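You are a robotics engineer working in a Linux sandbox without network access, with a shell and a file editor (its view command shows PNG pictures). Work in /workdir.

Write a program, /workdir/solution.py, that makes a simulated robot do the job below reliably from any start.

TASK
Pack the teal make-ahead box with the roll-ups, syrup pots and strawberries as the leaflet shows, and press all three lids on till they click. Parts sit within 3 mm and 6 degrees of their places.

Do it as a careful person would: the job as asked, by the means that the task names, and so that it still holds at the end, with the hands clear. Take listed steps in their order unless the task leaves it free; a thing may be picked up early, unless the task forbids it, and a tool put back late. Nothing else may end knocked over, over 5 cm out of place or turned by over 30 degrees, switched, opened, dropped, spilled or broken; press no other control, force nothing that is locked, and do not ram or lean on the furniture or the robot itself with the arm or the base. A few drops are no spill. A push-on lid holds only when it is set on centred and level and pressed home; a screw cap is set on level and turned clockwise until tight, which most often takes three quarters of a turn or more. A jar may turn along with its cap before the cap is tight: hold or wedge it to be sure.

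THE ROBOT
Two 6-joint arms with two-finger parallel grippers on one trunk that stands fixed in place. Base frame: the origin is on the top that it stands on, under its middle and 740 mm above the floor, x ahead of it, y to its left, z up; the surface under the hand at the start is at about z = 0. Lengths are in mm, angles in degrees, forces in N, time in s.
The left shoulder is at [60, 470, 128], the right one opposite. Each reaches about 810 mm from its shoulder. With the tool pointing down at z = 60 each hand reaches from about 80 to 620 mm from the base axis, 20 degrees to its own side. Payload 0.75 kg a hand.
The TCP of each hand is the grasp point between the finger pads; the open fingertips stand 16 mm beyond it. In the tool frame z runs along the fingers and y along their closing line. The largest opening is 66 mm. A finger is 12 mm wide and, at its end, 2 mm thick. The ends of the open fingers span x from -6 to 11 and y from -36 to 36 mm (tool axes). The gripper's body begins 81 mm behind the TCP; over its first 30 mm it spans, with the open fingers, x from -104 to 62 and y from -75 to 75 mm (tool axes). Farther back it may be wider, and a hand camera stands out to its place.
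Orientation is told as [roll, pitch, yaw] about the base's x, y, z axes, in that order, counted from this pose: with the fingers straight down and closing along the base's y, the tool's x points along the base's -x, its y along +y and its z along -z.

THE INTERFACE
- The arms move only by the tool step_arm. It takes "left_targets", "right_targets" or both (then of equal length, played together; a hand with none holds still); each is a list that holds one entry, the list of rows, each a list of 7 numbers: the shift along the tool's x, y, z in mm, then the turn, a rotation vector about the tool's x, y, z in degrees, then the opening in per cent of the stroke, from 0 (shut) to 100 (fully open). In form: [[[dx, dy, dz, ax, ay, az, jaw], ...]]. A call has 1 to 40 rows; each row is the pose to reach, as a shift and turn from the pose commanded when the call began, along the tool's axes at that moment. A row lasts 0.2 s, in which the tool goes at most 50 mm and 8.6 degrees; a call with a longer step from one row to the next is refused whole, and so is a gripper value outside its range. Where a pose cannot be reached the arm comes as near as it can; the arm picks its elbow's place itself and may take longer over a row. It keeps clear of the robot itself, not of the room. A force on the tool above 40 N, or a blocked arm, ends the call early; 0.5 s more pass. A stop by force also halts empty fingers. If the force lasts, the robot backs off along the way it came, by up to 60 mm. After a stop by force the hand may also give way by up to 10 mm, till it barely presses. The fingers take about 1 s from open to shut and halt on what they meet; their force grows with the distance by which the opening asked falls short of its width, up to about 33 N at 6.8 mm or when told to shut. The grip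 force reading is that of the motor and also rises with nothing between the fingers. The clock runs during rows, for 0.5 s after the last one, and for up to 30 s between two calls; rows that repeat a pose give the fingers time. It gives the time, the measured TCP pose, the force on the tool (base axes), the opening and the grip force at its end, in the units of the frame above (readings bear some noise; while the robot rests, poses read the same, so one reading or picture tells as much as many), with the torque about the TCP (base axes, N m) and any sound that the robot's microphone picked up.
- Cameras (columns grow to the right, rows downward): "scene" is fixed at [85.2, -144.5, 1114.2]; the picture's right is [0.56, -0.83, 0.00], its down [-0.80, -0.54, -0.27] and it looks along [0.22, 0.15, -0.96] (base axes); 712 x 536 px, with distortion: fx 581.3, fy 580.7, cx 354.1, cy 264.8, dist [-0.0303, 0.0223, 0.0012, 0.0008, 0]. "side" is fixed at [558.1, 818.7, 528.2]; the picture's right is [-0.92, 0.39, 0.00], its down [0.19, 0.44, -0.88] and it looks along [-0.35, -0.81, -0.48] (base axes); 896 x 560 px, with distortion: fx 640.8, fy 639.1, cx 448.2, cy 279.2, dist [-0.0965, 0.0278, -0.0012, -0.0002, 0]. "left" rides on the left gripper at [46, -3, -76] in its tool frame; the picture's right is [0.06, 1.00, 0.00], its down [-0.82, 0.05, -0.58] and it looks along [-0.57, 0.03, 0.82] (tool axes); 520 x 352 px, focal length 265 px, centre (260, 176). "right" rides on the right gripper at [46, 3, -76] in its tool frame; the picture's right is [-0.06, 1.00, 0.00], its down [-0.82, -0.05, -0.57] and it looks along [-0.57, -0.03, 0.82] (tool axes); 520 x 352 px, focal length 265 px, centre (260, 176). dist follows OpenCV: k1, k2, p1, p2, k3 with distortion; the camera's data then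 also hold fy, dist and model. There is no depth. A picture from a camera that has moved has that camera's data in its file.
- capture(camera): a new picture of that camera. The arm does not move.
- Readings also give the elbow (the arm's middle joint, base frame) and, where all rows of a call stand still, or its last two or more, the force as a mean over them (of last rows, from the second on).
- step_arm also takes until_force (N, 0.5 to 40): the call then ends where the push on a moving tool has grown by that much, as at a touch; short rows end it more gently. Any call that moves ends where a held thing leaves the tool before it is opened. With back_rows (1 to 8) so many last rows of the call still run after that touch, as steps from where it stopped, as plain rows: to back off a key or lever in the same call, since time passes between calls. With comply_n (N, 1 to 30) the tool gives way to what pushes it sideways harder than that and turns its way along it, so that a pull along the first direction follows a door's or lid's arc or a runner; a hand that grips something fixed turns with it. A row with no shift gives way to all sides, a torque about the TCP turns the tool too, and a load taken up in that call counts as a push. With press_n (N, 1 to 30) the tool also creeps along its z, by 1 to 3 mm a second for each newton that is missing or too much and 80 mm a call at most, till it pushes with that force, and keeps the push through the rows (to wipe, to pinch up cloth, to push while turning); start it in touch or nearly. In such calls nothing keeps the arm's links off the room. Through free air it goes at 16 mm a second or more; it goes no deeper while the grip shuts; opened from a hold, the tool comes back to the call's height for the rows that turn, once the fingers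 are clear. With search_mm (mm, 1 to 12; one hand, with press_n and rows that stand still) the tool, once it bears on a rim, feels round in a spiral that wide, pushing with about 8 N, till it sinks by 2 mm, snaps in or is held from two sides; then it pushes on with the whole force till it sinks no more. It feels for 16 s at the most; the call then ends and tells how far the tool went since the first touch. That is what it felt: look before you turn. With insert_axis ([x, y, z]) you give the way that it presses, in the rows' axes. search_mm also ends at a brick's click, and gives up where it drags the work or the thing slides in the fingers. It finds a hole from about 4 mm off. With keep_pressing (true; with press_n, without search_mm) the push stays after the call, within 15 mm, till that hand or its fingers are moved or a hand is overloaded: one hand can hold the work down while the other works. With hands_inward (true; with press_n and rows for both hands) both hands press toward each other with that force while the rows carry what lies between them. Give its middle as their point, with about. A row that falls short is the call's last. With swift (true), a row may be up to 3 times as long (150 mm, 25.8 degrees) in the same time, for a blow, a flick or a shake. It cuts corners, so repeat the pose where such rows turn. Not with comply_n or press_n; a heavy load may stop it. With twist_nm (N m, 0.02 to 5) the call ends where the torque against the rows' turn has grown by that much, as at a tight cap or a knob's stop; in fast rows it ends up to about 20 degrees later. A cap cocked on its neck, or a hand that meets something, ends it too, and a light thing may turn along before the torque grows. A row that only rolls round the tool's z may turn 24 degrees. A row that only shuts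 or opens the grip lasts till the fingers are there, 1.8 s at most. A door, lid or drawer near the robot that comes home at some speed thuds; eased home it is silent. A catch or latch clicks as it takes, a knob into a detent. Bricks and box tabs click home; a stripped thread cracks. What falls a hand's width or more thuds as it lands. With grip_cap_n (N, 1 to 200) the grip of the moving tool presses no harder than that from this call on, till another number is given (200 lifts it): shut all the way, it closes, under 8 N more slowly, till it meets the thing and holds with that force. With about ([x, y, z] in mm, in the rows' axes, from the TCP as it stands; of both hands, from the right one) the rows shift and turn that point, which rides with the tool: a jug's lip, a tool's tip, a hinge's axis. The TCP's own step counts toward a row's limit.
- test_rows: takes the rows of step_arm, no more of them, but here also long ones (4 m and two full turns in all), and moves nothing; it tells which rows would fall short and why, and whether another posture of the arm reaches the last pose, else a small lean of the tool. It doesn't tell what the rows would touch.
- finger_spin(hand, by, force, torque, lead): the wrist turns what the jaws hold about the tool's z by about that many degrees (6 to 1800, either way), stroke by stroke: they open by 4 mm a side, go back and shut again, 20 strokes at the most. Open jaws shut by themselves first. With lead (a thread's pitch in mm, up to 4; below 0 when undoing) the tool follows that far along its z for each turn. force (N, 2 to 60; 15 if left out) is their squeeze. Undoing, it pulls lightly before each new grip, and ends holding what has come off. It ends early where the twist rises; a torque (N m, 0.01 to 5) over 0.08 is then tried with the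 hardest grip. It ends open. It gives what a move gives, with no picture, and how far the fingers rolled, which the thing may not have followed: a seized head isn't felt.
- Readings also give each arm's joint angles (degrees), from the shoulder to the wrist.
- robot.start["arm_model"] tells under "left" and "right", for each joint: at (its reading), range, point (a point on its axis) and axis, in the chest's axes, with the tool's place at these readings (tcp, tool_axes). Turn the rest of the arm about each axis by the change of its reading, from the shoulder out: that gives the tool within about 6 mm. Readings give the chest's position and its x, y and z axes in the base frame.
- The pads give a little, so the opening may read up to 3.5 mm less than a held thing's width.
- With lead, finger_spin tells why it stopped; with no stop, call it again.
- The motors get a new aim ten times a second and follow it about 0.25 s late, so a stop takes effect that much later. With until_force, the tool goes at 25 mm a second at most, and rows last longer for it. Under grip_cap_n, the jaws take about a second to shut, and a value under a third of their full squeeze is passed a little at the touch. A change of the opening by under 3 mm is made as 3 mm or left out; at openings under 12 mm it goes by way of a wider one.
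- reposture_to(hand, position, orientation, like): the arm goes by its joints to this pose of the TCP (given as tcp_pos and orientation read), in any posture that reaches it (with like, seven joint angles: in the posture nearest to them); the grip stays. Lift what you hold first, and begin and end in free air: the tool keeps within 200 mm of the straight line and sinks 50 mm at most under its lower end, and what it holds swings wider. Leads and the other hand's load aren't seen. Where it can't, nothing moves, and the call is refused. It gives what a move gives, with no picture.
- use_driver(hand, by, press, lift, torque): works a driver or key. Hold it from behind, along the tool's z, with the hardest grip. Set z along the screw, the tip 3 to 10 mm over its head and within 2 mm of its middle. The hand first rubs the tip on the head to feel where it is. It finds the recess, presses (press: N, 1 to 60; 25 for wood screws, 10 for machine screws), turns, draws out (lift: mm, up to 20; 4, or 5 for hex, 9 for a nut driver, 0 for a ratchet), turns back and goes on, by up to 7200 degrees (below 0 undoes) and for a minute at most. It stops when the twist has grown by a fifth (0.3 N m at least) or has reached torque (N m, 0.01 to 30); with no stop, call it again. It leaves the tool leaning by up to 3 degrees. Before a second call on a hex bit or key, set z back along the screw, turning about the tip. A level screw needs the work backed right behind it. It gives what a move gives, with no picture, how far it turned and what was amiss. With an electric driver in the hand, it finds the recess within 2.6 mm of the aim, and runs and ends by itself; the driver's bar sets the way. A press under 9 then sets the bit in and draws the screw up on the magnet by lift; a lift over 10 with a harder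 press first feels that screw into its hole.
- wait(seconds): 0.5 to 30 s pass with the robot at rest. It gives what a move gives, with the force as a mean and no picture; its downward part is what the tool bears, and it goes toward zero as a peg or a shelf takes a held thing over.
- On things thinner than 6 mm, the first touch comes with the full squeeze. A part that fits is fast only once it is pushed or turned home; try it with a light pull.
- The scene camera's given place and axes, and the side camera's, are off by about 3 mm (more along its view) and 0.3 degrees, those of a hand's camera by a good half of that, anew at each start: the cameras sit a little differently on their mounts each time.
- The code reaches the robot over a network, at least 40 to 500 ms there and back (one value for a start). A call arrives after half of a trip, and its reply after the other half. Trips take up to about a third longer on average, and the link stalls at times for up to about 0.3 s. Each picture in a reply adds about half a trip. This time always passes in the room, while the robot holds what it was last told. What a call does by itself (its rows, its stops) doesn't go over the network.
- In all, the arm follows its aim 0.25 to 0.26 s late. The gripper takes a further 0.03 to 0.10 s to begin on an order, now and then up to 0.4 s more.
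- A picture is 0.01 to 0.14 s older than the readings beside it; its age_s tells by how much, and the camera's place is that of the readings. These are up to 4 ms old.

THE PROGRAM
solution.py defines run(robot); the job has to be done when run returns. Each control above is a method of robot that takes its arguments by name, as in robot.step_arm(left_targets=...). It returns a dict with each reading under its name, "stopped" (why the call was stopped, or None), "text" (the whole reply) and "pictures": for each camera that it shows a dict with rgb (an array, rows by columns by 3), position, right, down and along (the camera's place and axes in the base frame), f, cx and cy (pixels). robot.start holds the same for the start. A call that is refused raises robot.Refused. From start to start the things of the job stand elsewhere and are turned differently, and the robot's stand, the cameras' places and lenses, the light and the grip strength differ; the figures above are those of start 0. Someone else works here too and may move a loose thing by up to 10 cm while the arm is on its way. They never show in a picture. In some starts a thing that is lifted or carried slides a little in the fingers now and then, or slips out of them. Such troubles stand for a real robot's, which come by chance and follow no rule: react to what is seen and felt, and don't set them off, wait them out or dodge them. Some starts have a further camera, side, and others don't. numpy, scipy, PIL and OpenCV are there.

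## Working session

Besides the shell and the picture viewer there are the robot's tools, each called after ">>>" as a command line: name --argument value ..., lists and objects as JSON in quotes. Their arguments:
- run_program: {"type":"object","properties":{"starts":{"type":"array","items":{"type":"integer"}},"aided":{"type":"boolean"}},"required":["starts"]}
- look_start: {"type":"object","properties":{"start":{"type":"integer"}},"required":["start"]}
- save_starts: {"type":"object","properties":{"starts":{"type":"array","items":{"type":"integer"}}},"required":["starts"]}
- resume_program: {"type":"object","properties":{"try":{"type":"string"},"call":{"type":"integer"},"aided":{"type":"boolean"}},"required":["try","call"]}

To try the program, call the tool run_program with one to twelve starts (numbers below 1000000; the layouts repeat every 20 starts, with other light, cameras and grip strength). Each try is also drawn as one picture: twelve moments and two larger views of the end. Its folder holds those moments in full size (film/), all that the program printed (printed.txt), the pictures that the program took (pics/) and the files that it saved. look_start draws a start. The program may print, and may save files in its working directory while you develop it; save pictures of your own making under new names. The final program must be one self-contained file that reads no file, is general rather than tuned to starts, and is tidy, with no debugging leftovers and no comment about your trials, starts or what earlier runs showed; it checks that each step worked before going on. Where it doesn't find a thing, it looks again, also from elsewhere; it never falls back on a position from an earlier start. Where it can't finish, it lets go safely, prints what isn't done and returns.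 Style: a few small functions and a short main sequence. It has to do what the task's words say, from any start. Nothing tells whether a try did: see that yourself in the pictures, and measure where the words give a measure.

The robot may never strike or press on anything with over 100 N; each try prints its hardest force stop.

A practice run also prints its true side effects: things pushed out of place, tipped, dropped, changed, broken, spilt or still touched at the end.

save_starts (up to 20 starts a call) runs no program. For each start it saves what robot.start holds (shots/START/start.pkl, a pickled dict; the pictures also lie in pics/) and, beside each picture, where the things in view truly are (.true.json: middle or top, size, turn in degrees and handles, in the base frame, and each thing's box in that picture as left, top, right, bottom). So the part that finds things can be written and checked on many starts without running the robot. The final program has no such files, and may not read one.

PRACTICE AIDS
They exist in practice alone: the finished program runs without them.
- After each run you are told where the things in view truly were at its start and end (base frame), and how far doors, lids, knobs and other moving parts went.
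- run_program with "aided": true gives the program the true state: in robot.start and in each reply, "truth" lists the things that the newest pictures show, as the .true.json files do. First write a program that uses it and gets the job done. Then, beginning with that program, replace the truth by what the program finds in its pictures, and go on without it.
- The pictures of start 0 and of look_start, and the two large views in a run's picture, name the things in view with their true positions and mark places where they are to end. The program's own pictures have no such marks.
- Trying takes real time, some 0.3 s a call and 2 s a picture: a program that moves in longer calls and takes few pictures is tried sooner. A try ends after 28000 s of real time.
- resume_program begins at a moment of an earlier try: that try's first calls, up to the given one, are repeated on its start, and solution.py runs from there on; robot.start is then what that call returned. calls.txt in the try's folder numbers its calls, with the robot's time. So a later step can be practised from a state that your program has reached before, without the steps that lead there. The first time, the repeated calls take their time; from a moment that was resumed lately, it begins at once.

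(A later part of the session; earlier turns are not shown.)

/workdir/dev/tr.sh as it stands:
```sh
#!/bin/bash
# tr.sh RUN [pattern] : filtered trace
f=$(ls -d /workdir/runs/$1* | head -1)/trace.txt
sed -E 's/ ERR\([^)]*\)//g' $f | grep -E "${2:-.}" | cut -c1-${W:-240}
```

```bash
cd /workdir; cat dev/exp_drop.py; cat dev/dbg.py; cat dev/seg.sh; ls runs/047_start0; wc -l runs/047_start0/trace.txt; grep -n "Setback" runs/047_start0/trace.txt | head -40
```

```text
import random
_insert2 = insert
DROPS = {}
def insert(room, arm, seat):
    if seat.kind is BERRY and DROPS.get(seat, 0) < 2:
        rnd = random.Random(int(room.robot.start['left_tcp_pos'][0] * 1000) + 7 * len(DROPS) + DROPS.get(seat, 0) + DBG['calls'])
        DROPS[seat] = DROPS.get(seat, 0) + 1
        thing = seat.thing
        arm.move(raised(arm.pose, max(0, CARRY - thing.span_z()[0])), pace=10, touch=True)
        h = rnd.choice([96, 96, 96, 70, 40]); r = 14 * (h > 60)
        goal = level(rnd.uniform(-r, r), rnd.uniform(-r, r)) @ seat.tool(0, 96)
        arm.move(goal, pace=15); watch(room, room.other(arm), seat); inspect(room, arm, seat)
        if h < 96: arm.move(level(rnd.uniform(-r, r), rnd.uniform(-r, r)) @ seat.tool(0, h), pace=10)
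        arm.set_jaw(55); arm.move(raised(arm.pose, 96 - h + 5)); arm.set_jaw(0); DBG['tries'] = 0
        raise Setback(f'DROPPED from {h}')
    return _insert2(room, arm, seat)


# ================================================================ development only
import os, pickle, time, builtins, traceback
np.set_printoptions(precision=2, suppress=True, linewidth=200)
NAMES = {'make-ahead box': BOX, 'long divider': LONG, 'short divider': SHORT, 'roll-up rack': RACK, 'french toast roll-up': ROLL,
         'syrup pot': POT, 'syrup pot lid': CAP, 'garnish strawberry': BERRY, 'make-ahead box lid': LID}
DBG = dict(n=0, log=[], fits=[], truth=None, room=None, calls=0, reply=None)
LOGF = open(os.environ.get('TRACE', 'trace.txt'), 'w')
def say(*a, **k): builtins.print(*a, file=LOGF, **k); LOGF.flush()
def print(*a): builtins.print(*a); say('\nPRINT', *a)
def truth_of(r):
    t = r.get('truth')
    return None if t is None else (t['things'] if isinstance(t, dict) else t)
def true_pose(t):
    k = NAMES[t['name']]
    return level(t['centre'][0], t['centre'][1], t['centre'][2] - (k.top + k.bottom) / 2, t['yaw'])
def show(T): return '(%.1f %.1f %.1f | %.1f tilt %.1f)' % (*T[:3, 3], heading(T), np.degrees(np.arccos(min(1, abs(T[2, 2])))))
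def packed(r):
    r = dict(r); r['pictures'] = {n: {**p, 'rgb': cv2.imencode('.png', p['rgb'][:, :, ::-1])[1]} for n, p in r.get('pictures', {}).items()}
    return r
class Spy:
    def __init__(s, r): s.r = r; s.Refused = r.Refused; s.start = r.start; DBG['log'].append(dict(kind='start', r=packed(r.start)))
    def step_arm(s, **k):
        DBG['calls'] += 1; DBG['reply'] = r = s.r.step_arm(**k); DBG['log'].append(dict(kind='step', k=k, r=packed(r))); return r
    def capture(s, camera):
        DBG['calls'] += 1; r = s.r.capture(camera=camera); DBG['truth'] = truth_of(r); q = packed(r); DBG['pic'] = q['pictures'][camera]
        DBG['log'].append(dict(kind='capture', camera=camera, r=q)); return r
_send = Arm.send
def send(self, aims, **o):
    try: _send(self, aims, **o)
    finally:
        r = DBG['reply']; s = self.side
        extra = [l for l in r['text'].split('\n') if l and not l.startswith(('left_', 'right_', 'chest', 'clock', 'stops so far', 'left joints', 'right joints'))]
        say(f"\n  #{DBG['calls']} t={r['clock']:.0f} {s[0]} {show(self.pose)} o{self.opening} F{r[s + '_contact_force']} g{r[s + '_grasp_force']}", o or '', r['stopped'] or '', extra or '', end='')
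        DBG['log'].append(dict(kind='move', side=s, r={k: v for k, v in r.items() if k not in ('pictures', 'truth')}, aim=self.aim, way=self.way.copy(), pose=self.pose))
Arm.send = send
_move = Arm.move
def move(self, *goals, **o):
    _move(self, *goals, **o); say(' miss', self.miss(goals[-1]).round(1), end=''); DBG['log'][-1]['goal'] = goals[-1]; DBG['log'][-1]['opt'] = o
Arm.move = move
_measure = Room.measure
_fit = Room.fit
def fit(self, *a):
    f = _fit(self, *a); DBG.setdefault('each', []).append(f); return f
Room.fit = fit
def measure(self, shot, thing, slacks=()):
    DBG['each'] = []; before = thing.place(); ok = _measure(self, shot, thing, slacks)
    each = ' '.join('-' if f is None else '%.2f/%.2f/%.0f' % (f.share, f.score, f.surprise) for f in DBG['each'])
    if ok is not None or slacks or DBG['each'][0]: DBG['fits'].append((thing, ok, twist(inv(before) @ thing.place()), each if slacks or not ok else ''))
    return ok
Room.measure = measure
def record(self, name):
    cam = self.cameras[name]
    jpg = DBG['pic']['rgb']
    DBG['log'].append(dict(kind='look', n=DBG['n'], name=name, png=jpg, pic={k: v for k, v in DBG['pic'].items() if k != 'rgb'}, cam=cam.place(), truth=DBG['truth'],
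                           things=[(t.kind.name, t.place(), t.parent.side if isinstance(t.parent, Arm) else None, {f[0]: f[1] for f in DBG['fits']}.get(t)) for t in self.known()],
                           arms={s: (a.place(), a.opening, a.angles, a.errors, self.cameras[s].pose) for s, a in self.arms.items()}))
_look = Room.look
def look(self, name, *a, **k):
    DBG['fits'] = []; t0 = time.process_time(); lost = [t for t in a if not t.known]; out = _look(self, name, *a, **k); DBG['n'] += 1
    cam = self.cameras[name]; txt = []
    for thing, ok, d, focus in DBG['fits']:
        s = f"{thing.kind.name}{'' if ok else ' NO' if ok is not None else ' ??'}" + (f' <{focus}>' if focus else '')
        if abs(d).max() > 1.2: s += ' d' + str(d.round(1))
        c = [true_pose(t) for t in DBG['truth'] or [] if NAMES.get(t['name']) is thing.kind]
        if c and ok:
            P = thing.place(); T = min(c, key=lambda T: norm(T[:3, 3] - P[:3, 3])); e = P[:3, 3] - T[:3, 3]
            y = 0 if thing.kind.turns is ROUND else wrap(heading(P) - heading(T), 360 / len(thing.kind.turns))
            if abs(e).max() > 3 or abs(y) > 2.5: s += ' ERR(%.1f %.1f %.1f|%.1f)' % (*e, y)
        if s != thing.kind.name: txt.append(s)
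    txt += [f"SOUGHT {t.kind.name} {show(t.place()) if t.known else 'MISSING'}" for t in lost]
    say(f"\nLOOK {DBG['n']} #{DBG['calls']} {name} {time.process_time() - t0:.1f}s:", '; '.join(txt), end='')
    record(self, name)
    return out
Room.look = look
_cal = Room.calibrate_arm
def cal(self, arm):
    DBG['fits'] = []; scores = []; f0 = Room.fit
    def spy(s, *a): f = f0(s, *a); scores.append('-' if f is None else '%.2f/%.2f/%.0f' % (f.share, f.score, f.surprise)); return f
    Room.fit = spy
    try: ok = _cal(self, arm)
    finally: Room.fit = f0
    DBG['n'] += 1; say(f"\nLOOK {DBG['n']} #{DBG['calls']} {arm.side} 0s: CAL <{ok} {' '.join(scores)}>", end=''); record(self, arm.side)
    return ok
Room.calibrate_arm = cal
def _wrap(name):
    f = globals()[name]
    def g(*a, **k):
        say(f"\n-- {name}", *[x.kind.name for x in a if isinstance(x, (Seat, Thing))], *[x.side for x in a if isinstance(x, Arm)], end='')
        return f(*a, **k)
    globals()[name] = g
for _n in ('fill', 'approach', 'grasp', 'shift', 'carry', 'insert', 'let_go', 'press', 'recover'): _wrap(_n)
_lower = lower
def lower(room, arm, seat, turn, height):
    _lower(room, arm, seat, turn, height); say(' OFF', seat.offset().round(1), end='')
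_filled = Seat.filled
def filled(self, margin=0):
    ok = _filled(self, margin)
    if margin and ok: return ok
    say(f"\nCHECK {self.kind.name} {ok} offset {self.offset()} tries {self.tries} rel {twist(inv(self.place()) @ self.thing.place()).round(1)}", end='')
    B = [true_pose(t) for t in DBG['truth'] or [] if t['name'] == 'make-ahead box']
    c = [t for t in DBG['truth'] or [] if NAMES.get(t['name']) is self.kind]
    if B and c and self.base and self.tries:
        t = min(c, key=lambda t: norm(t['centre'] - self.thing.place()[:3, 3])); say(' TRUE in box', show(inv(B[0]) @ true_pose(t)), t['tilt'], end='')
    return ok
Seat.filled = filled
_run = run
def run(robot):
    try: _run(Spy(robot))
    except Exception: print(traceback.format_exc())
    finally: pickle.dump(DBG['log'], open(os.environ.get('LOG', 'log.pkl'), 'wb'))
#!/bin/bash
# seg.sh RUN from to : trace lines between two calls, without the things out of focus
W=2000 /workdir/dev/tr.sh $1 | awk -v a=$2 -v b=$3 '{if(match($0,/#[0-9]+/)) n=substr($0,RSTART+1,RLENGTH-1)+0} n>=a&&n<=b' | python3 -c "
import sys,re
for l in sys.stdin:
    l=l.rstrip()
    if l.startswith('LOOK'):
        h,t=l.split('s:',1); l=h.rsplit(' ',1)[0]+':'+';'.join(p for p in t.split(';') if ('<' in p and ((' NO ' not in p and ' ?? ' not in p) or p.count('/')>2 or p is t.split(';')[-1])) or 'SOUGHT' in p or ' d[' in p)
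    l=re.sub(r\"\{'until_force': 15\}|; the commanded.*|\s+$\",'',l); print(re.sub(r' +',' ',l)[:${W:-220}])"
calls.txt
film
film.png
log.pkl
pics
printed.txt
solution.py
trace.txt
967 runs/047_start0/trace.txt
180:PRINT Setback: stopped in row 7 (left hand): the held thing left the tool; the commanded pose is now the measured one
204:PRINT Setback: stopped in row 1 (left hand): the held thing left the tool; the commanded pose is now the measured one
483:PRINT Setback: stopped in row 6 (left hand): the held thing left the tool; the commanded pose is now the measured one
649:PRINT Setback: DROPPED from 96
732:PRINT Setback: DROPPED from 96
755:PRINT Setback: the strawberry is not between the fingers
779:PRINT Setback: stopped in row 6 (right hand): the force on the tool changed by as much as was asked; the commanded pose now lies on the row's line, as far along as the tool got
788:PRINT Setback: the left hand falls short
813:PRINT Setback: the strawberry is not where it was
841:PRINT Setback: DROPPED from 96
864:PRINT Setback: stopped in row 6 (left hand): the held thing left the tool; the commanded pose is now the measured one
```

```bash
cd /workdir; sed -n 728,870p runs/047_start0/trace.txt | cut -c1-330
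```

```text
LOOK 215 #574 right 0.7s: box <0.92/0.86/1 0.93/0.87/0> ERR(8.6 0.6 -0.5|-0.5); rack ERR(9.4 0.8 0.3|0.2); roll-up ERR(9.1 -0.1 0.3|0.3); roll-up ERR(8.5 1.3 0.1|-0.0); roll-up ERR(8.6 0.4 0.3|0.1); pot lid ERR(8.5 -0.1 0.8|0.0); pot lid ERR(8.1 -0.7 0.5|0.0); strawberry ?? <0.47/0.47/0>; long divider ERR(8.8 0.1 -0.0|-0.4); sho
  #575 t=1068 l (144.9 -22.1 119.2 | 91.1 tilt 4.4) o55.4 F[0.4, -2.5, 1.2] g0.0   
  #576 t=1069 l (145.1 -22.6 121.9 | 91.1 tilt 4.4) o55.4 F[-0.8, 0.3, -1.1] g0.1    miss [ 0.2 -0.6 -2.3]
  #577 t=1074 l (144.8 -22.8 125.5 | 91.3 tilt 4.6) o0.0 F[-0.2, 1.7, -1.7] g25.8   
PRINT Setback: DROPPED from 96

-- recover
  #578 t=1078 l (248.6 490.5 248.5 | 129.9 tilt 0.2) o0.0 F[0.7, -1.3, -1.8] g26.0    miss [-1.4  0.5 -1.5]
  #579 t=1081 r (128.3 -123.6 218.9 | -100.7 tilt 7.1) o66.0 F[-0.6, -3.0, -1.3] g0.1    miss [ 0.5 -0.6  1. ]
LOOK 216 #580 right 2.3s: box ERR(8.6 0.6 -0.5|-0.5); rack ERR(9.4 0.8 0.3|0.2); roll-up ERR(9.1 -0.1 0.3|0.3); roll-up ERR(8.5 1.3 0.2|-0.0); roll-up ERR(8.6 0.4 0.3|0.1); roll-up ERR(8.9 0.3 0.7|0.3); pot lid ERR(8.5 -0.1 0.8|0.0); pot lid ERR(8.1 -0.7 0.6|0.0); strawberry ERR(8.8 -1.6 -0.9|1.1); long divider ERR(8.8 0.1 -0.0|
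  #581 t=1086 r (195.0 -109.0 213.3 | -60.2 tilt 7.0) o66.0 F[-0.5, -2.4, -1.3] g0.1    miss [ 0.6 -0.1 -0.2]
LOOK 217 #582 right 3.6s: box ERR(8.6 0.6 -0.5|-0.5); rack ERR(9.4 0.8 0.3|0.2); roll-up ERR(9.1 -0.1 0.3|0.3); roll-up ERR(8.5 1.2 0.1|-0.0); roll-up ERR(8.6 0.4 0.3|0.1); pot lid ERR(8.4 -0.1 0.8|0.0); pot lid ERR(8.0 -0.7 0.6|0.0); strawberry ERR(8.9 -1.6 -0.9|1.3); long divider ERR(8.7 0.1 -0.0|-0.5); short divider ERR(7.9 0
-- approach strawberry left
  #583 t=1102 r (217.6 -224.0 211.5 | -69.6 tilt 31.9) o66.0 F[0.8, 0.8, 1.7] g0.1    miss [-0.4  0.8  0.1]
  #584 t=1106 l (134.6 5.2 146.3 | 169.0 tilt 17.2) o66.0 F[-0.4, 2.7, 0.1] g0.1    miss [-0.8  0.2  0.9]
LOOK 218 #585 left 0.8s: box <0.97/0.92/1 0.97/0.92/1> ERR(8.6 0.6 -0.5|-0.6); rack ERR(9.5 0.8 0.3|0.2); roll-up ERR(9.1 -0.0 0.3|0.3); roll-up ERR(8.6 1.2 0.1|-0.0); roll-up ERR(8.6 0.4 0.3|0.1); roll-up ERR(8.9 0.3 0.7|0.3); pot lid ERR(8.4 -0.1 0.8|0.0); pot lid ERR(8.1 -0.7 0.6|0.0); strawberry ERR(8.9 -1.5 -1.1|1.2); long 
  #586 t=1109 l (160.8 -9.5 95.6 | 168.0 tilt 16.7) o66.0 F[-1.5, 2.9, -0.9] g0.0    miss [ 2.9 -0.2  0.9]
LOOK 219 #587 left 0.7s: box <0.95/0.83/3 0.97/0.81/1> ERR(8.6 0.6 -0.5|-0.6); rack ERR(9.5 0.8 0.3|0.2); roll-up ERR(9.2 -0.1 0.3|0.3); roll-up ERR(8.6 1.2 0.1|0.0); roll-up ERR(8.6 0.4 0.3|0.1); roll-up ERR(8.9 0.3 0.7|0.2); pot lid ERR(8.4 -0.1 0.8|0.0); pot lid ERR(8.1 -0.7 0.6|0.0); strawberry ERR(8.8 -1.5 -1.2|1.2); long d
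LOOK 220 #588 right 0.7s: box <0.88/0.82/0 0.89/0.83/0> ERR(8.6 0.6 -0.5|-0.6); rack ERR(9.5 0.8 0.3|0.2); roll-up ERR(9.1 -0.0 0.3|0.3); roll-up ERR(8.6 0.4 0.3|0.1); pot lid ERR(8.4 -0.1 0.8|0.0); pot lid ERR(8.0 -0.7 0.6|0.0); strawberry ?? <0.49/0.49/0>; strawberry ERR(8.3 2.1 1.1|22.0); long divider ERR(8.8 0.1 -0.0|-0.5); 
CHECK strawberry False offset [12.66  2.93 28.61] tries 0 rel [-4.6 11.8  2.2  3.9 -1.  28.6]
-- grasp strawberry left
  #589 t=1113 l (160.7 -11.1 95.3 | 167.4 tilt 17.1) o44.9 F[-1.9, 3.0, -1.5] g0.1   
  #590 t=1116 l (149.5 -15.9 59.0 | 167.3 tilt 17.0) o44.9 F[0.5, -0.4, 1.5] g0.0 {'until_force': 15}   miss [ 0.9 -0.6  1. ]
LOOK 221 #591 left 0.5s: box ERR(8.7 0.6 -0.5|-0.6); rack ERR(9.5 0.8 0.3|0.2); roll-up ERR(8.6 1.1 0.1|0.0); roll-up ?? <0.45/0.45/3>; pot lid ERR(8.4 -0.1 0.7|0.0); pot lid ERR(8.0 -0.7 0.6|0.0); strawberry ERR(8.8 -1.4 -1.2|1.2); long divider ERR(8.8 0.1 -0.0|-0.5); short divider ERR(8.0 0.2 -0.0|-0.4); strawberry <0.99/0.99/
  #592 t=1119 l (143.4 -20.3 32.3 | 167.9 tilt 17.1) o44.9 F[0.2, -0.6, 2.1] g0.0 {'until_force': 15}   miss [ 1.5 -0.5  0.9]
  #593 t=1125 l (143.1 -18.4 29.2 | 168.4 tilt 17.0) o38.1 F[0.8, -0.2, 5.4] g3.3 {'grip_cap_n': 5}  
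  #594 t=1127 l (143.2 -15.5 50.8 | 168.7 tilt 16.6) o21.8 F[-0.3, 2.3, -2.1] g1.5    miss [ 0.1  2.9 -3.4]
PRINT Setback: the strawberry is not between the fingers

-- recover
  #595 t=1129 l (143.8 -17.6 54.8 | 168.6 tilt 16.8) o31.3 F[0.8, -0.7, -0.8] g0.1   
  #596 t=1131 l (161.9 -10.5 120.7 | 168.6 tilt 17.0) o31.3 F[0.4, 0.4, -2.1] g0.1   
  #597 t=1135 l (249.7 490.9 249.2 | 130.3 tilt 0.1) o31.3 F[-0.3, 0.9, -1.8] g0.0    miss [-0.3  0.9 -0.8]
  #598 t=1138 r (124.0 -117.6 218.7 | -100.0 tilt 7.1) o66.0 F[-0.4, -2.3, -2.1] g0.1    miss [-0.7 -0.6  0.8]
LOOK 222 #599 right 2.3s: box ERR(8.7 7.6 -0.5|-1.5); rack ?? <0.39/0.38/2>; roll-up ERR(10.2 5.9 0.3|-1.7); roll-up ERR(10.6 8.1 0.1|-2.0); roll-up ERR(10.7 6.4 0.2|-0.9); roll-up ERR(10.9 5.3 0.7|-1.7); pot lid NO <0.15/0.15/0>; pot lid NO <0.23/0.23/0>; strawberry NO <0.10/0.10/0>; long divider NO <0.10/0.17/0>; short divider
  #600 t=1144 r (195.2 -118.2 213.7 | -60.7 tilt 6.8) o66.0 F[-1.0, -3.0, -2.1] g0.1    miss [-0.3  0.4  0.2]
LOOK 223 #601 right 3.6s: box ERR(8.8 7.6 -0.5|-1.5); rack ?? <0.38/0.39/1>; roll-up ?? <0.36/0.36/1>; roll-up ?? <0.46/0.46/2>; roll-up ERR(10.7 6.4 0.2|-0.9); pot lid NO <0.19/0.18/0>; pot lid NO <0.25/0.25/1>; strawberry NO <0.33/0.33/1>; long divider NO <0.07/0.13/0>; short divider ERR(7.2 7.2 -0.0|-1.3); strawberry d[-0.2  
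-- approach strawberry right
  #602 t=1153 l (219.2 162.6 211.9 | 69.9 tilt 32.0) o66.0 F[-1.2, 1.4, -1.4] g0.0    miss [ 1.1 -0.   0.2]
  #603 t=1154 r (163.0 -77.8 132.8 | -65.8 tilt 10.2) o66.0 F[0.4, 0.2, 1.1] g0.0    miss [-0.7 -0.1 -0.8]
LOOK 224 #604 right 0.6s: box <0.65/0.59/3 0.99/0.87/2> d[ 6.3 -0.4 -0.   0.  -0.   1.4] ERR(8.4 1.1 -0.5|-0.3); rack ERR(9.0 0.2 0.4|-0.5); roll-up ERR(9.1 0.1 0.1|-0.7); roll-up ERR(9.2 -0.8 0.3|0.4); pot lid ERR(8.0 0.4 0.7|0.0); pot lid ERR(8.6 -0.1 0.6|0.0); strawberry ERR(9.4 -0.9 -1.2|1.5); long divider ERR(9.7 1.5 -0.0|-
  #605 t=1157 r (146.0 -38.4 96.7 | -68.9 tilt 10.1) o66.0 F[-1.0, -2.5, -0.1] g0.0    miss [-0.3  0.6  0.4]
LOOK 225 #606 right 0.6s: box <1.00/0.93/1 1.00/0.93/0> ERR(8.4 0.8 -0.5|-0.2); rack ERR(8.9 -0.1 0.4|-0.5); roll-up ERR(9.1 -0.2 0.1|-0.7); roll-up ERR(9.1 -1.0 0.3|0.4); roll-up ERR(9.3 -0.1 0.7|-0.4); pot lid ERR(8.0 0.1 0.7|0.0); strawberry ERR(9.4 -1.2 -1.1|1.6); long divider ERR(9.7 1.2 -0.0|-0.2); short divider ERR(8.1 0.
LOOK 226 #607 left 0.7s: box <0.97/0.89/3 0.95/0.88/0> ERR(8.3 0.7 -0.5|-0.2); rack ERR(8.8 -0.1 0.4|-0.5); roll-up ERR(8.4 -0.4 0.3|-0.4); roll-up ERR(8.9 -0.3 0.1|-0.7); roll-up ERR(9.0 -1.1 0.3|0.4); roll-up ERR(9.1 -0.1 0.7|-0.4); pot lid ERR(7.9 -0.0 0.7|0.0); pot lid ERR(8.5 -0.4 0.6|0.0); strawberry ERR(9.3 -1.3 -1.2|1.7)
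CHECK strawberry False offset [10.14  2.75 19.28] tries 0 rel [-3.   9.7  2.3  4.  -0.7 19.3]
-- shift strawberry right
-- grasp strawberry right
  #608 t=1161 r (146.9 -36.0 96.0 | -68.8 tilt 10.2) o47.9 F[0.4, -0.5, -0.1] g0.1   
  #609 t=1164 r (143.9 -32.1 60.1 | -69.1 tilt 9.9) o47.9 F[-0.2, 1.0, 0.8] g0.0 {'until_force': 15}   miss [0.5 0.2 0.4]
LOOK 227 #610 right 0.4s: box ERR(8.2 0.6 -0.4|-0.2); rack ERR(8.7 -0.3 0.4|-0.5); roll-up ERR(8.9 -0.4 0.1|-0.7); roll-up ERR(9.0 -1.2 0.3|0.4); pot lid ERR(7.9 -0.1 0.7|0.0); strawberry ERR(9.3 -1.4 -1.2|1.7); long divider ERR(9.5 1.0 -0.0|-0.1); short divider ERR(8.0 0.2 0.0|-0.0); strawberry <0.88/0.88/0 0.88/0.88/0> ERR(9.1
  #611 t=1167 r (143.4 -29.5 45.5 | -70.0 tilt 10.3) o47.6 F[-1.2, -3.6, 6.0] g0.1 {'until_force': 15} stopped in row 6 (right hand): the force on the tool changed by as much as was asked; the commanded pose now lies on the row's line, as far along as the tool got ["stopped in row 6 (right hand): the force on the tool changed by
PRINT Setback: stopped in row 6 (right hand): the force on the tool changed by as much as was asked; the commanded pose now lies on the row's line, as far along as the tool got

-- recover
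  #612 t=1169 r (145.9 -42.1 105.5 | -69.2 tilt 9.4) o47.9 F[-0.1, 1.3, -1.7] g0.0   
  #613 t=1171 r (150.9 -50.0 174.5 | -69.2 tilt 9.4) o47.9 F[0.0, 0.1, -2.3] g0.0   
-- approach strawberry left
  #614 t=1183 r (218.2 -234.6 212.8 | -70.8 tilt 31.6) o66.0 F[1.1, 1.9, -0.6] g0.0    miss [-0.4 -1.7  1.4]
  #615 t=1191 l (155.7 -39.4 135.7 | -100.4 tilt 16.2) o66.0 F[-0.3, -0.4, 1.6] g0.1    miss [-4.  16.9 -3.7]
  #616 t=1192 l (156.2 -39.4 135.4 | -100.3 tilt 16.3) o66.0 F[-0.8, 1.5, 0.2] g0.1    miss [-3.5 16.9 -3.9]
PRINT Setback: the left hand falls short

-- recover
-- approach strawberry left
  #617 t=1207 l (132.3 -6.8 148.3 | 179.9 tilt 17.4) o66.0 F[1.0, -3.6, 0.7] g0.2    miss [ 0.7 -1.7  2.9]
LOOK 228 #618 left 0.8s: box <0.98/0.92/1 0.98/0.92/1> ERR(8.3 0.7 -0.5|-0.2); rack ERR(8.8 -0.1 0.4|-0.5); roll-up ERR(8.5 -0.3 0.3|-0.4); roll-up ERR(9.0 -0.2 0.1|-0.7); roll-up ERR(9.1 -1.1 0.3|0.4); roll-up ERR(9.2 -0.1 0.7|-0.4); pot lid ERR(7.9 -0.0 0.7|0.0); pot lid ERR(8.6 -0.4 0.6|0.0); strawberry ERR(9.3 -1.2 -1.3|1.7)
  #619 t=1209 l (158.9 -15.0 96.8 | 179.7 tilt 17.2) o66.0 F[0.1, -0.2, 1.2] g0.1    miss [ 2.2 -0.4  2.1]
LOOK 229 #620 left 0.8s: box <1.00/0.86/2 1.00/0.86/1> ERR(8.3 0.9 -0.4|-0.2); rack ERR(8.8 0.0 0.4|-0.5); roll-up ERR(8.5 -0.2 0.3|-0.3); roll-up ERR(9.0 -0.0 0.2|-0.7); roll-up ERR(9.1 -0.9 0.3|0.4); roll-up ERR(9.2 0.0 0.7|-0.4); pot lid ERR(7.9 0.2 0.7|0.0); pot lid ERR(8.6 -0.3 0.6|0.0); strawberry ERR(9.4 -1.0 -1.3|1.7); l
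LOOK 230 #621 right 0.8s: box <0.92/0.84/0 0.92/0.84/0> ERR(8.3 0.9 -0.5|-0.2); rack ?? <0.47/0.49/0>; roll-up ERR(8.5 -0.2 0.3|-0.3); roll-up ERR(9.0 -0.0 0.2|-0.7); roll-up ERR(9.1 -0.9 0.3|0.4); roll-up ERR(9.2 0.1 0.7|-0.4); pot lid ERR(7.9 0.2 0.7|0.0); pot lid ERR(8.6 -0.3 0.6|0.0); strawberry ?? <0.49/0.49/0>; strawberry 
CHECK strawberry False offset [10.44  2.44 18.97] tries 1 rel [-3.1 10.   1.9  4.  -0.7 19. ] TRUE in box (27.2 -51.0 4.3 | 88.0 tilt 0.0) 39
-- grasp strawberry left
  #622 t=1214 l (158.7 -14.5 95.6 | 179.9 tilt 17.0) o46.9 F[-0.8, 0.7, -0.4] g0.0   
  #623 t=1216 l (149.0 -22.9 59.0 | 179.3 tilt 17.1) o46.9 F[0.0, -1.6, 1.4] g0.0 {'until_force': 15}   miss [ 0.2 -0.6  1.2]
LOOK 231 #624 left 0.5s: box ERR(8.3 0.9 -0.4|-0.2); rack ERR(8.8 0.1 0.4|-0.5); roll-up ERR(8.5 -0.1 0.3|-0.3); roll-up ERR(9.0 0.0 0.2|-0.7); roll-up ERR(9.2 0.1 0.6|-0.4); pot lid ERR(7.9 0.2 0.7|0.0); pot lid ERR(8.6 -0.2 0.6|0.0); strawberry ERR(9.4 -1.0 -1.3|1.7); long divider ERR(8.6 1.2 -0.0|-0.1); short divider ERR(8.1 
  #625 t=1220 l (143.4 -27.8 32.1 | 179.3 tilt 17.0) o46.9 F[0.8, -1.1, 1.6] g0.2 {'until_force': 15}   miss [0.4 0.3 1. ]
  #626 t=1225 l (143.0 -26.5 30.4 | 179.4 tilt 16.9) o35.7 F[-0.3, 2.0, 3.5] g3.3 {'grip_cap_n': 5}  
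  #627 t=1228 l (142.3 -24.4 48.7 | 179.6 tilt 16.2) o34.0 F[0.1, -1.2, -6.4] g7.5    miss [-0.7  2.1 -6.7]
LOOK 232 #628 left 0.5s: box NO <0.29/0.41/4>; rack ?? <0.77/0.74/23>; roll-up ERR(9.5 -0.1 -1.7|0.7); roll-up ERR(9.0 0.1 -4.8|0.3); roll-up ERR(9.2 1.1 -0.4|0.6); pot lid NO <0.26/0.26/0>; strawberry ERR(10.4 0.0 -3.3|1.7); long divider ERR(8.6 1.3 -11.0|-0.2); short divider NO <0.15/0.17/0>; strawberry <0.51/0.51/0 0.74/0.74/
  #630 t=1240 l (260.8 258.6 27.1 | 69.8 tilt 17.1) o0.0 F[0.0, -0.6, 1.1] g0.0    miss [-1.2  1.2  0. ]
-- let_go strawberry left
  #631 t=1242 l (259.6 258.9 27.0 | 69.6 tilt 17.4) o45.2 F[-1.3, -0.2, 7.3] g0.1   
  #632 t=1245 l (268.6 240.6 95.4 | 69.7 tilt 17.5) o45.6 F[0.0, 0.5, -2.3] g0.1    miss [-0.1  0.8  0.8]
-- approach strawberry left
  #633 t=1250 l (292.4 262.9 139.4 | 0.6 tilt 0.4) o65.6 F[1.6, -1.9, 0.0] g0.1    miss [-0.2  0.2  0.5]
LOOK 233 #634 left 0.2s: box ERR(11.3 -0.1 -0.4|0.8); strawberry NO <0.03/0.03/0 0.06/0.06/1 0.05/0.05/0>
PRINT Setback: the strawberry is not where it was

-- recover
  #635 t=1255 l (237.4 363.9 218.1 | 103.8 tilt 7.0) o65.6 F[-0.1, -0.8, -1.4] g0.1    miss [-0.5  0.   0.1]
LOOK 234 #636 left 1.1s: box ERR(11.2 -0.2 -0.4|0.8); box lid ERR(8.9 -0.9 -0.2|-0.5); rack ERR(10.7 -0.0 0.4|0.5); roll-up ERR(10.4 -0.2 0.3|0.7); roll-up ERR(10.0 -1.9 0.3|0.4); roll-up ERR(10.1 -0.0 0.6|0.6); pot lid ERR(11.8 -0.9 0.7|0.0); pot lid ERR(11.5 -0.3 0.6|0.0); long divider NO <0.05/0.13/0>; short divider ERR(11.0 
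  #637 t=1261 l (137.1 208.0 213.9 | -162.6 tilt 7.1) o65.6 F[-0.8, 1.9, -1.5] g0.0    miss [0.4 0.1 0.1]
LOOK 235 #638 left 1.1s: box ERR(11.2 -0.2 -0.4|0.8); rack ERR(10.8 -0.1 0.4|0.5); roll-up ERR(10.4 -0.2 0.3|0.7); roll-up ERR(10.0 -2.0 0.3|0.4); roll-up ERR(10.1 -0.1 0.6|0.6); strawberry d[-0.3  1.   0.   0.   0.   1.4] ERR(8.5 -0.0 0.5|-6.5); SOUGHT strawberry (236.5 235.0 5.8 | -92.5 tilt 0.0)
-- approach strawberry left
  #639 t=1271 l (268.6 233.6 139.2 | -2.4 tilt 0.3) o65.6 F[0.5, -0.2, 0.8] g0.0    miss [ 0.1  0.  -0.6]
LOOK 236 #640 left 0.3s: box ERR(11.3 -0.2 -0.4|0.8); roll-up ERR(10.5 -0.2 0.4|0.7); roll-up ERR(10.2 -0.1 0.6|0.6); strawberry <0.85/0.85/1 0.92/0.92/1> d[-0.   0.3 -0.   0.  -0.  -3.9] ERR(8.8 0.0 0.5|-10.4)
  #641 t=1273 l (235.2 235.0 97.5 | -6.3 tilt 0.2) o65.6 F[0.4, -2.0, 0.5] g0.1    miss [ 1.3 -0.3  1.5]
LOOK 237 #642 left 0.2s: box ERR(11.2 -0.2 -0.4|0.8); strawberry <0.91/0.91/0 0.90/0.90/0> ERR(8.7 0.1 0.5|-11.3)
CHECK strawberry False offset [287.93  22.16  99.13] tries 1 rel [ 99.8 270.1  20.7   2.9   3.4 -99.1] TRUE in box (-235.1 52.1 5.3 | 3.0 tilt 0.0) 39
-- grasp strawberry left
  #643 t=1275 l (234.8 235.1 97.3 | -6.3 tilt 0.1) o58.5 F[2.7, -1.4, -0.4] g0.0   
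  #644 t=1278 l (233.2 235.0 59.1 | -7.2 tilt 0.1) o58.5 F[-0.4, -0.2, 0.1] g0.2 {'until_force': 15}   miss [-0.5 -0.4 -0.6]
LOOK 238 #645 left 0.2s: box ERR(11.3 -0.2 -0.4|0.8); strawberry <0.87/0.87/0 0.90/0.90/0> ERR(8.7 0.0 0.5|-11.8)
  #646 t=1281 l (233.8 233.8 29.5 | -8.0 tilt 0.5) o58.1 F[-1.4, 2.8, 11.4] g0.1 {'until_force': 15}   miss [ 0.1 -1.6  3. ]
  #647 t=1287 l (232.3 230.1 29.4 | -8.7 tilt 1.2) o42.5 F[-2.0, -0.3, 11.8] g5.7 {'grip_cap_n': 5}  
  #648 t=1289 l (232.2 230.2 54.2 | -8.7 tilt 1.4) o40.5 F[0.2, -0.3, -2.5] g3.4    miss [-0.1  0.1 -0.2]
LOOK 239 #649 left 0.2s: box ERR(11.3 -0.2 -0.4|0.8); strawberry <0.97/0.97/3 0.98/0.98/1> ERR(8.6 -0.9 1.2|-14.1)
  #650 t=1292 l (231.6 231.2 125.7 | -8.8 tilt 1.3) o40.5 F[1.9, -0.5, -1.5] g4.4    miss [ 0.3 -0.   0.3]
  #651 t=1297 l (137.4 -25.2 124.5 | 92.1 tilt 3.3) o40.5 F[-0.7, 4.3, -0.9] g4.2    miss [-1.8  0.5  0.5]
LOOK 240 #652 left 0.7s: box <0.67/0.63/5 1.00/0.89/0> d[-0.9 -2.3 -0.  -0.   0.  -0.4] ERR(9.4 1.2 -0.4|0.2); rack ERR(9.5 1.3 0.4|-0.1); roll-up ERR(9.2 0.9 0.4|0.0); roll-up ERR(8.6 0.0 0.2|-0.3); roll-up ERR(8.7 -0.2 0.3|-0.2); roll-up ERR(8.9 0.6 0.6|-0.1); pot lid ERR(9.1 1.0 0.6|0.0); strawberry ERR(10.0 -0.2 -1.3|1.8); l
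LOOK 241 #653 right 0.8s: box <0.93/0.86/3 0.93/0.86/0> ERR(9.0 0.6 -0.4|-0.1); rack ERR(9.3 0.8 0.4|-0.3); roll-up ERR(9.0 0.3 0.4|-0.2); roll-up ERR(8.5 -0.2 0.2|-0.5); roll-up ERR(8.6 -0.6 0.3|-0.5); roll-up ERR(8.8 -0.1 0.6|-0.3); pot lid ERR(8.4 0.6 0.6|0.0); pot lid ERR(8.0 -0.2 0.6|0.0); strawberry ERR(9.5 -0.9 -1.3|1.7);
  #654 t=1301 l (137.1 -25.9 125.1 | 92.0 tilt 3.5) o54.7 F[-0.3, 2.7, -0.3] g0.0   ['heard: thud']
  #655 t=1302 l (137.0 -26.5 129.7 | 91.9 tilt 3.5) o54.7 F[-0.6, 1.2, -2.0] g0.1    miss [-0.1 -0.6 -0.4]
  #656 t=1306 l (137.0 -26.9 131.2 | 91.9 tilt 3.6) o0.0 F[0.4, -0.4, -0.8] g0.0   
PRINT Setback: DROPPED from 96

-- recover
  #657 t=1311 l (250.4 489.9 248.6 | 129.8 tilt 0.2) o0.0 F[1.7, -0.1, -0.5] g0.0    miss [ 0.4 -0.1 -1.4]
  #658 t=1314 r (121.4 -128.4 217.4 | -99.9 tilt 6.9) o66.0 F[1.0, -3.3, -1.2] g0.1    miss [ 0.1 -0.8 -0.5]
LOOK 242 #659 right 2.3s: box ERR(9.0 0.6 -0.4|-0.2); rack ERR(9.4 0.8 0.4|-0.4); roll-up ERR(9.1 0.2 0.4|-0.3); roll-up ERR(8.6 -0.1 0.2|-0.6); roll-up ERR(8.7 -0.6 0.3|-0.6); roll-up ERR(8.9 -0.3 0.6|-0.4); pot lid ERR(8.2 0.7 0.6|0.0); pot lid ERR(7.9 -0.3 0.6|0.0); strawberry ERR(9.5 -1.0 -1.3|1.6); long divider NO <0.09/0.1
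  #660 t=1319 r (194.6 -126.9 222.8 | -60.7 tilt 6.8) o66.0 F[-1.4, -2.0, -1.2] g0.0    miss [ 0.1 -0.2  0.8]
LOOK 243 #661 right 4.0s: box ERR(9.0 0.6 -0.5|-0.2); rack ERR(9.5 0.8 0.4|-0.4); roll-up ERR(9.2 0.2 0.4|-0.3); roll-up ERR(8.6 -0.1 0.2|-0.6); roll-up ERR(8.7 -0.6 0.3|-0.6); pot lid ERR(8.2 0.7 0.6|0.0); pot lid ERR(7.9 -0.4 0.6|0.0); strawberry ERR(9.5 -1.1 -1.4|1.6); long divider NO <0.07/0.12/0>; short divider ERR(7.8 -1.8
-- approach strawberry left
  #662 t=1335 r (216.1 -231.4 211.7 | -69.9 tilt 31.9) o66.0 F[2.1, 1.1, 1.3] g0.1    miss [ 0.4 -0.2  0.3]
  #663 t=1339 l (138.7 19.1 145.9 | 171.1 tilt 27.0) o66.0 F[-1.0, 2.0, -1.0] g0.0    miss [0.4 0.8 1.7]
LOOK 244 #664 left 0.8s: box <0.97/0.92/1 0.97/0.92/1> ERR(9.0 0.6 -0.5|-0.2); rack ERR(9.5 0.8 0.4|-0.4); roll-up ERR(9.2 0.2 0.4|-0.3); roll-up ERR(8.6 -0.1 0.2|-0.6); roll-up ERR(8.7 -0.6 0.3|-0.6); roll-up ERR(8.9 -0.3 0.6|-0.4); pot lid ERR(8.2 0.7 0.7|0.0); pot lid ERR(7.9 -0.4 0.6|0.0); strawberry ERR(9.6 -1.1 -1.4|1.6); 
  #665 t=1342 l (170.0 -11.1 94.3 | 153.1 tilt 26.8) o66.0 F[-1.1, 2.8, -0.7] g0.0    miss [1.  0.2 0.6]
LOOK 245 #666 left 0.7s: box <0.87/0.85/1 0.88/0.86/0> ERR(9.1 0.6 -0.4|-0.2); rack ERR(9.5 0.8 0.4|-0.4); roll-up ERR(8.7 -0.1 0.2|-0.6); roll-up ERR(8.8 -0.5 0.3|-0.6); pot lid ERR(8.3 0.7 0.7|0.0); pot lid ERR(7.9 -0.4 0.6|0.0); strawberry ERR(9.6 -1.1 -1.3|1.5); long divider NO <0.09/0.12/0>; short divider ERR(7.8 -1.8 0.0|-
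LOOK 246 #667 right 0.7s: box <0.91/0.84/1 0.91/0.84/0> ERR(9.0 0.6 -0.4|-0.2); rack ?? <0.41/0.44/0>; roll-up ERR(9.2 0.2 0.4|-0.3); roll-up ERR(8.7 -0.0 0.2|-0.6); roll-up ERR(8.7 -0.5 0.3|-0.6); roll-up ERR(8.9 -0.3 0.6|-0.4); pot lid ERR(8.2 0.7 0.7|0.0); pot lid ERR(7.9 -0.4 0.6|0.0); strawberry ERR(9.5 -1.1 -1.3|1.5); stra
CHECK strawberry False offset [ 5.79  2.35 11.19] tries 1 rel [-1.   5.7  2.1  4.  -0.4 11.2] TRUE in box (30.1 -49.5 4.3 | 116.0 tilt 0.0) 29
-- grasp strawberry left
  #668 t=1347 l (170.0 -11.6 94.5 | 152.6 tilt 26.8) o51.0 F[-0.9, 2.3, -1.4] g0.0   
  #669 t=1349 l (155.5 -23.6 57.7 | 149.6 tilt 26.7) o51.0 F[-1.2, 3.2, 0.4] g0.1 {'until_force': 15}   miss [ 1.2 -0.1  0.5]
LOOK 247 #670 left 0.5s: box ERR(9.0 0.6 -0.4|-0.2); rack ERR(9.5 0.8 0.4|-0.5); roll-up ERR(8.7 -0.0 0.2|-0.6); roll-up ERR(8.7 -0.5 0.3|-0.6); pot lid ERR(8.2 0.7 0.7|0.0); pot lid ERR(7.9 -0.4 0.6|0.0); strawberry ERR(9.5 -1.1 -1.4|1.6); long divider NO <0.10/0.12/0>; short divider ERR(7.8 -1.7 0.0|-0.1); strawberry <0.93/0.9
  #671 t=1353 l (142.4 -31.3 31.8 | 149.0 tilt 27.0) o51.0 F[-0.1, 0.2, 2.7] g0.1 {'until_force': 15}   miss [-1.  -0.3  0.7]
  #672 t=1355 l (142.8 -31.5 30.1 | 149.0 tilt 27.0) o31.6 F[0.1, -1.1, 1.4] g3.9 {'grip_cap_n': 5}  
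  #673 t=1358 l (142.2 -32.3 56.6 | 149.2 tilt 27.0) o23.5 F[0.9, -0.8, -2.6] g0.1  stopped in row 6 (left hand): the held thing left the tool; the commanded pose is now the measured one ['stopped in row 6 (left hand): the held thing left the tool; the commanded pose is now the measured one']
PRINT Setback: stopped in row 6 (left hand): the held thing left the tool; the commanded pose is now the measured one

-- recover
  #674 t=1359 l (142.0 -32.2 56.8 | 149.1 tilt 27.0) o32.6 F[-0.1, 1.0, 0.1] g0.0   
  #675 t=1361 l (170.8 -14.4 106.4 | 149.6 tilt 26.9) o32.6 F[0.4, 0.3, -1.6] g0.1   
  #676 t=1364 l (200.3 0.2 168.3 | 149.9 tilt 27.1) o32.6 F[-0.3, -0.9, -2.2] g0.1   
  #677 t=1368 l (250.4 490.5 248.9 | 130.2 tilt 0.3) o32.6 F[1.1, 0.5, 1.7] g0.1    miss [ 0.4  0.5 -1.1]
```

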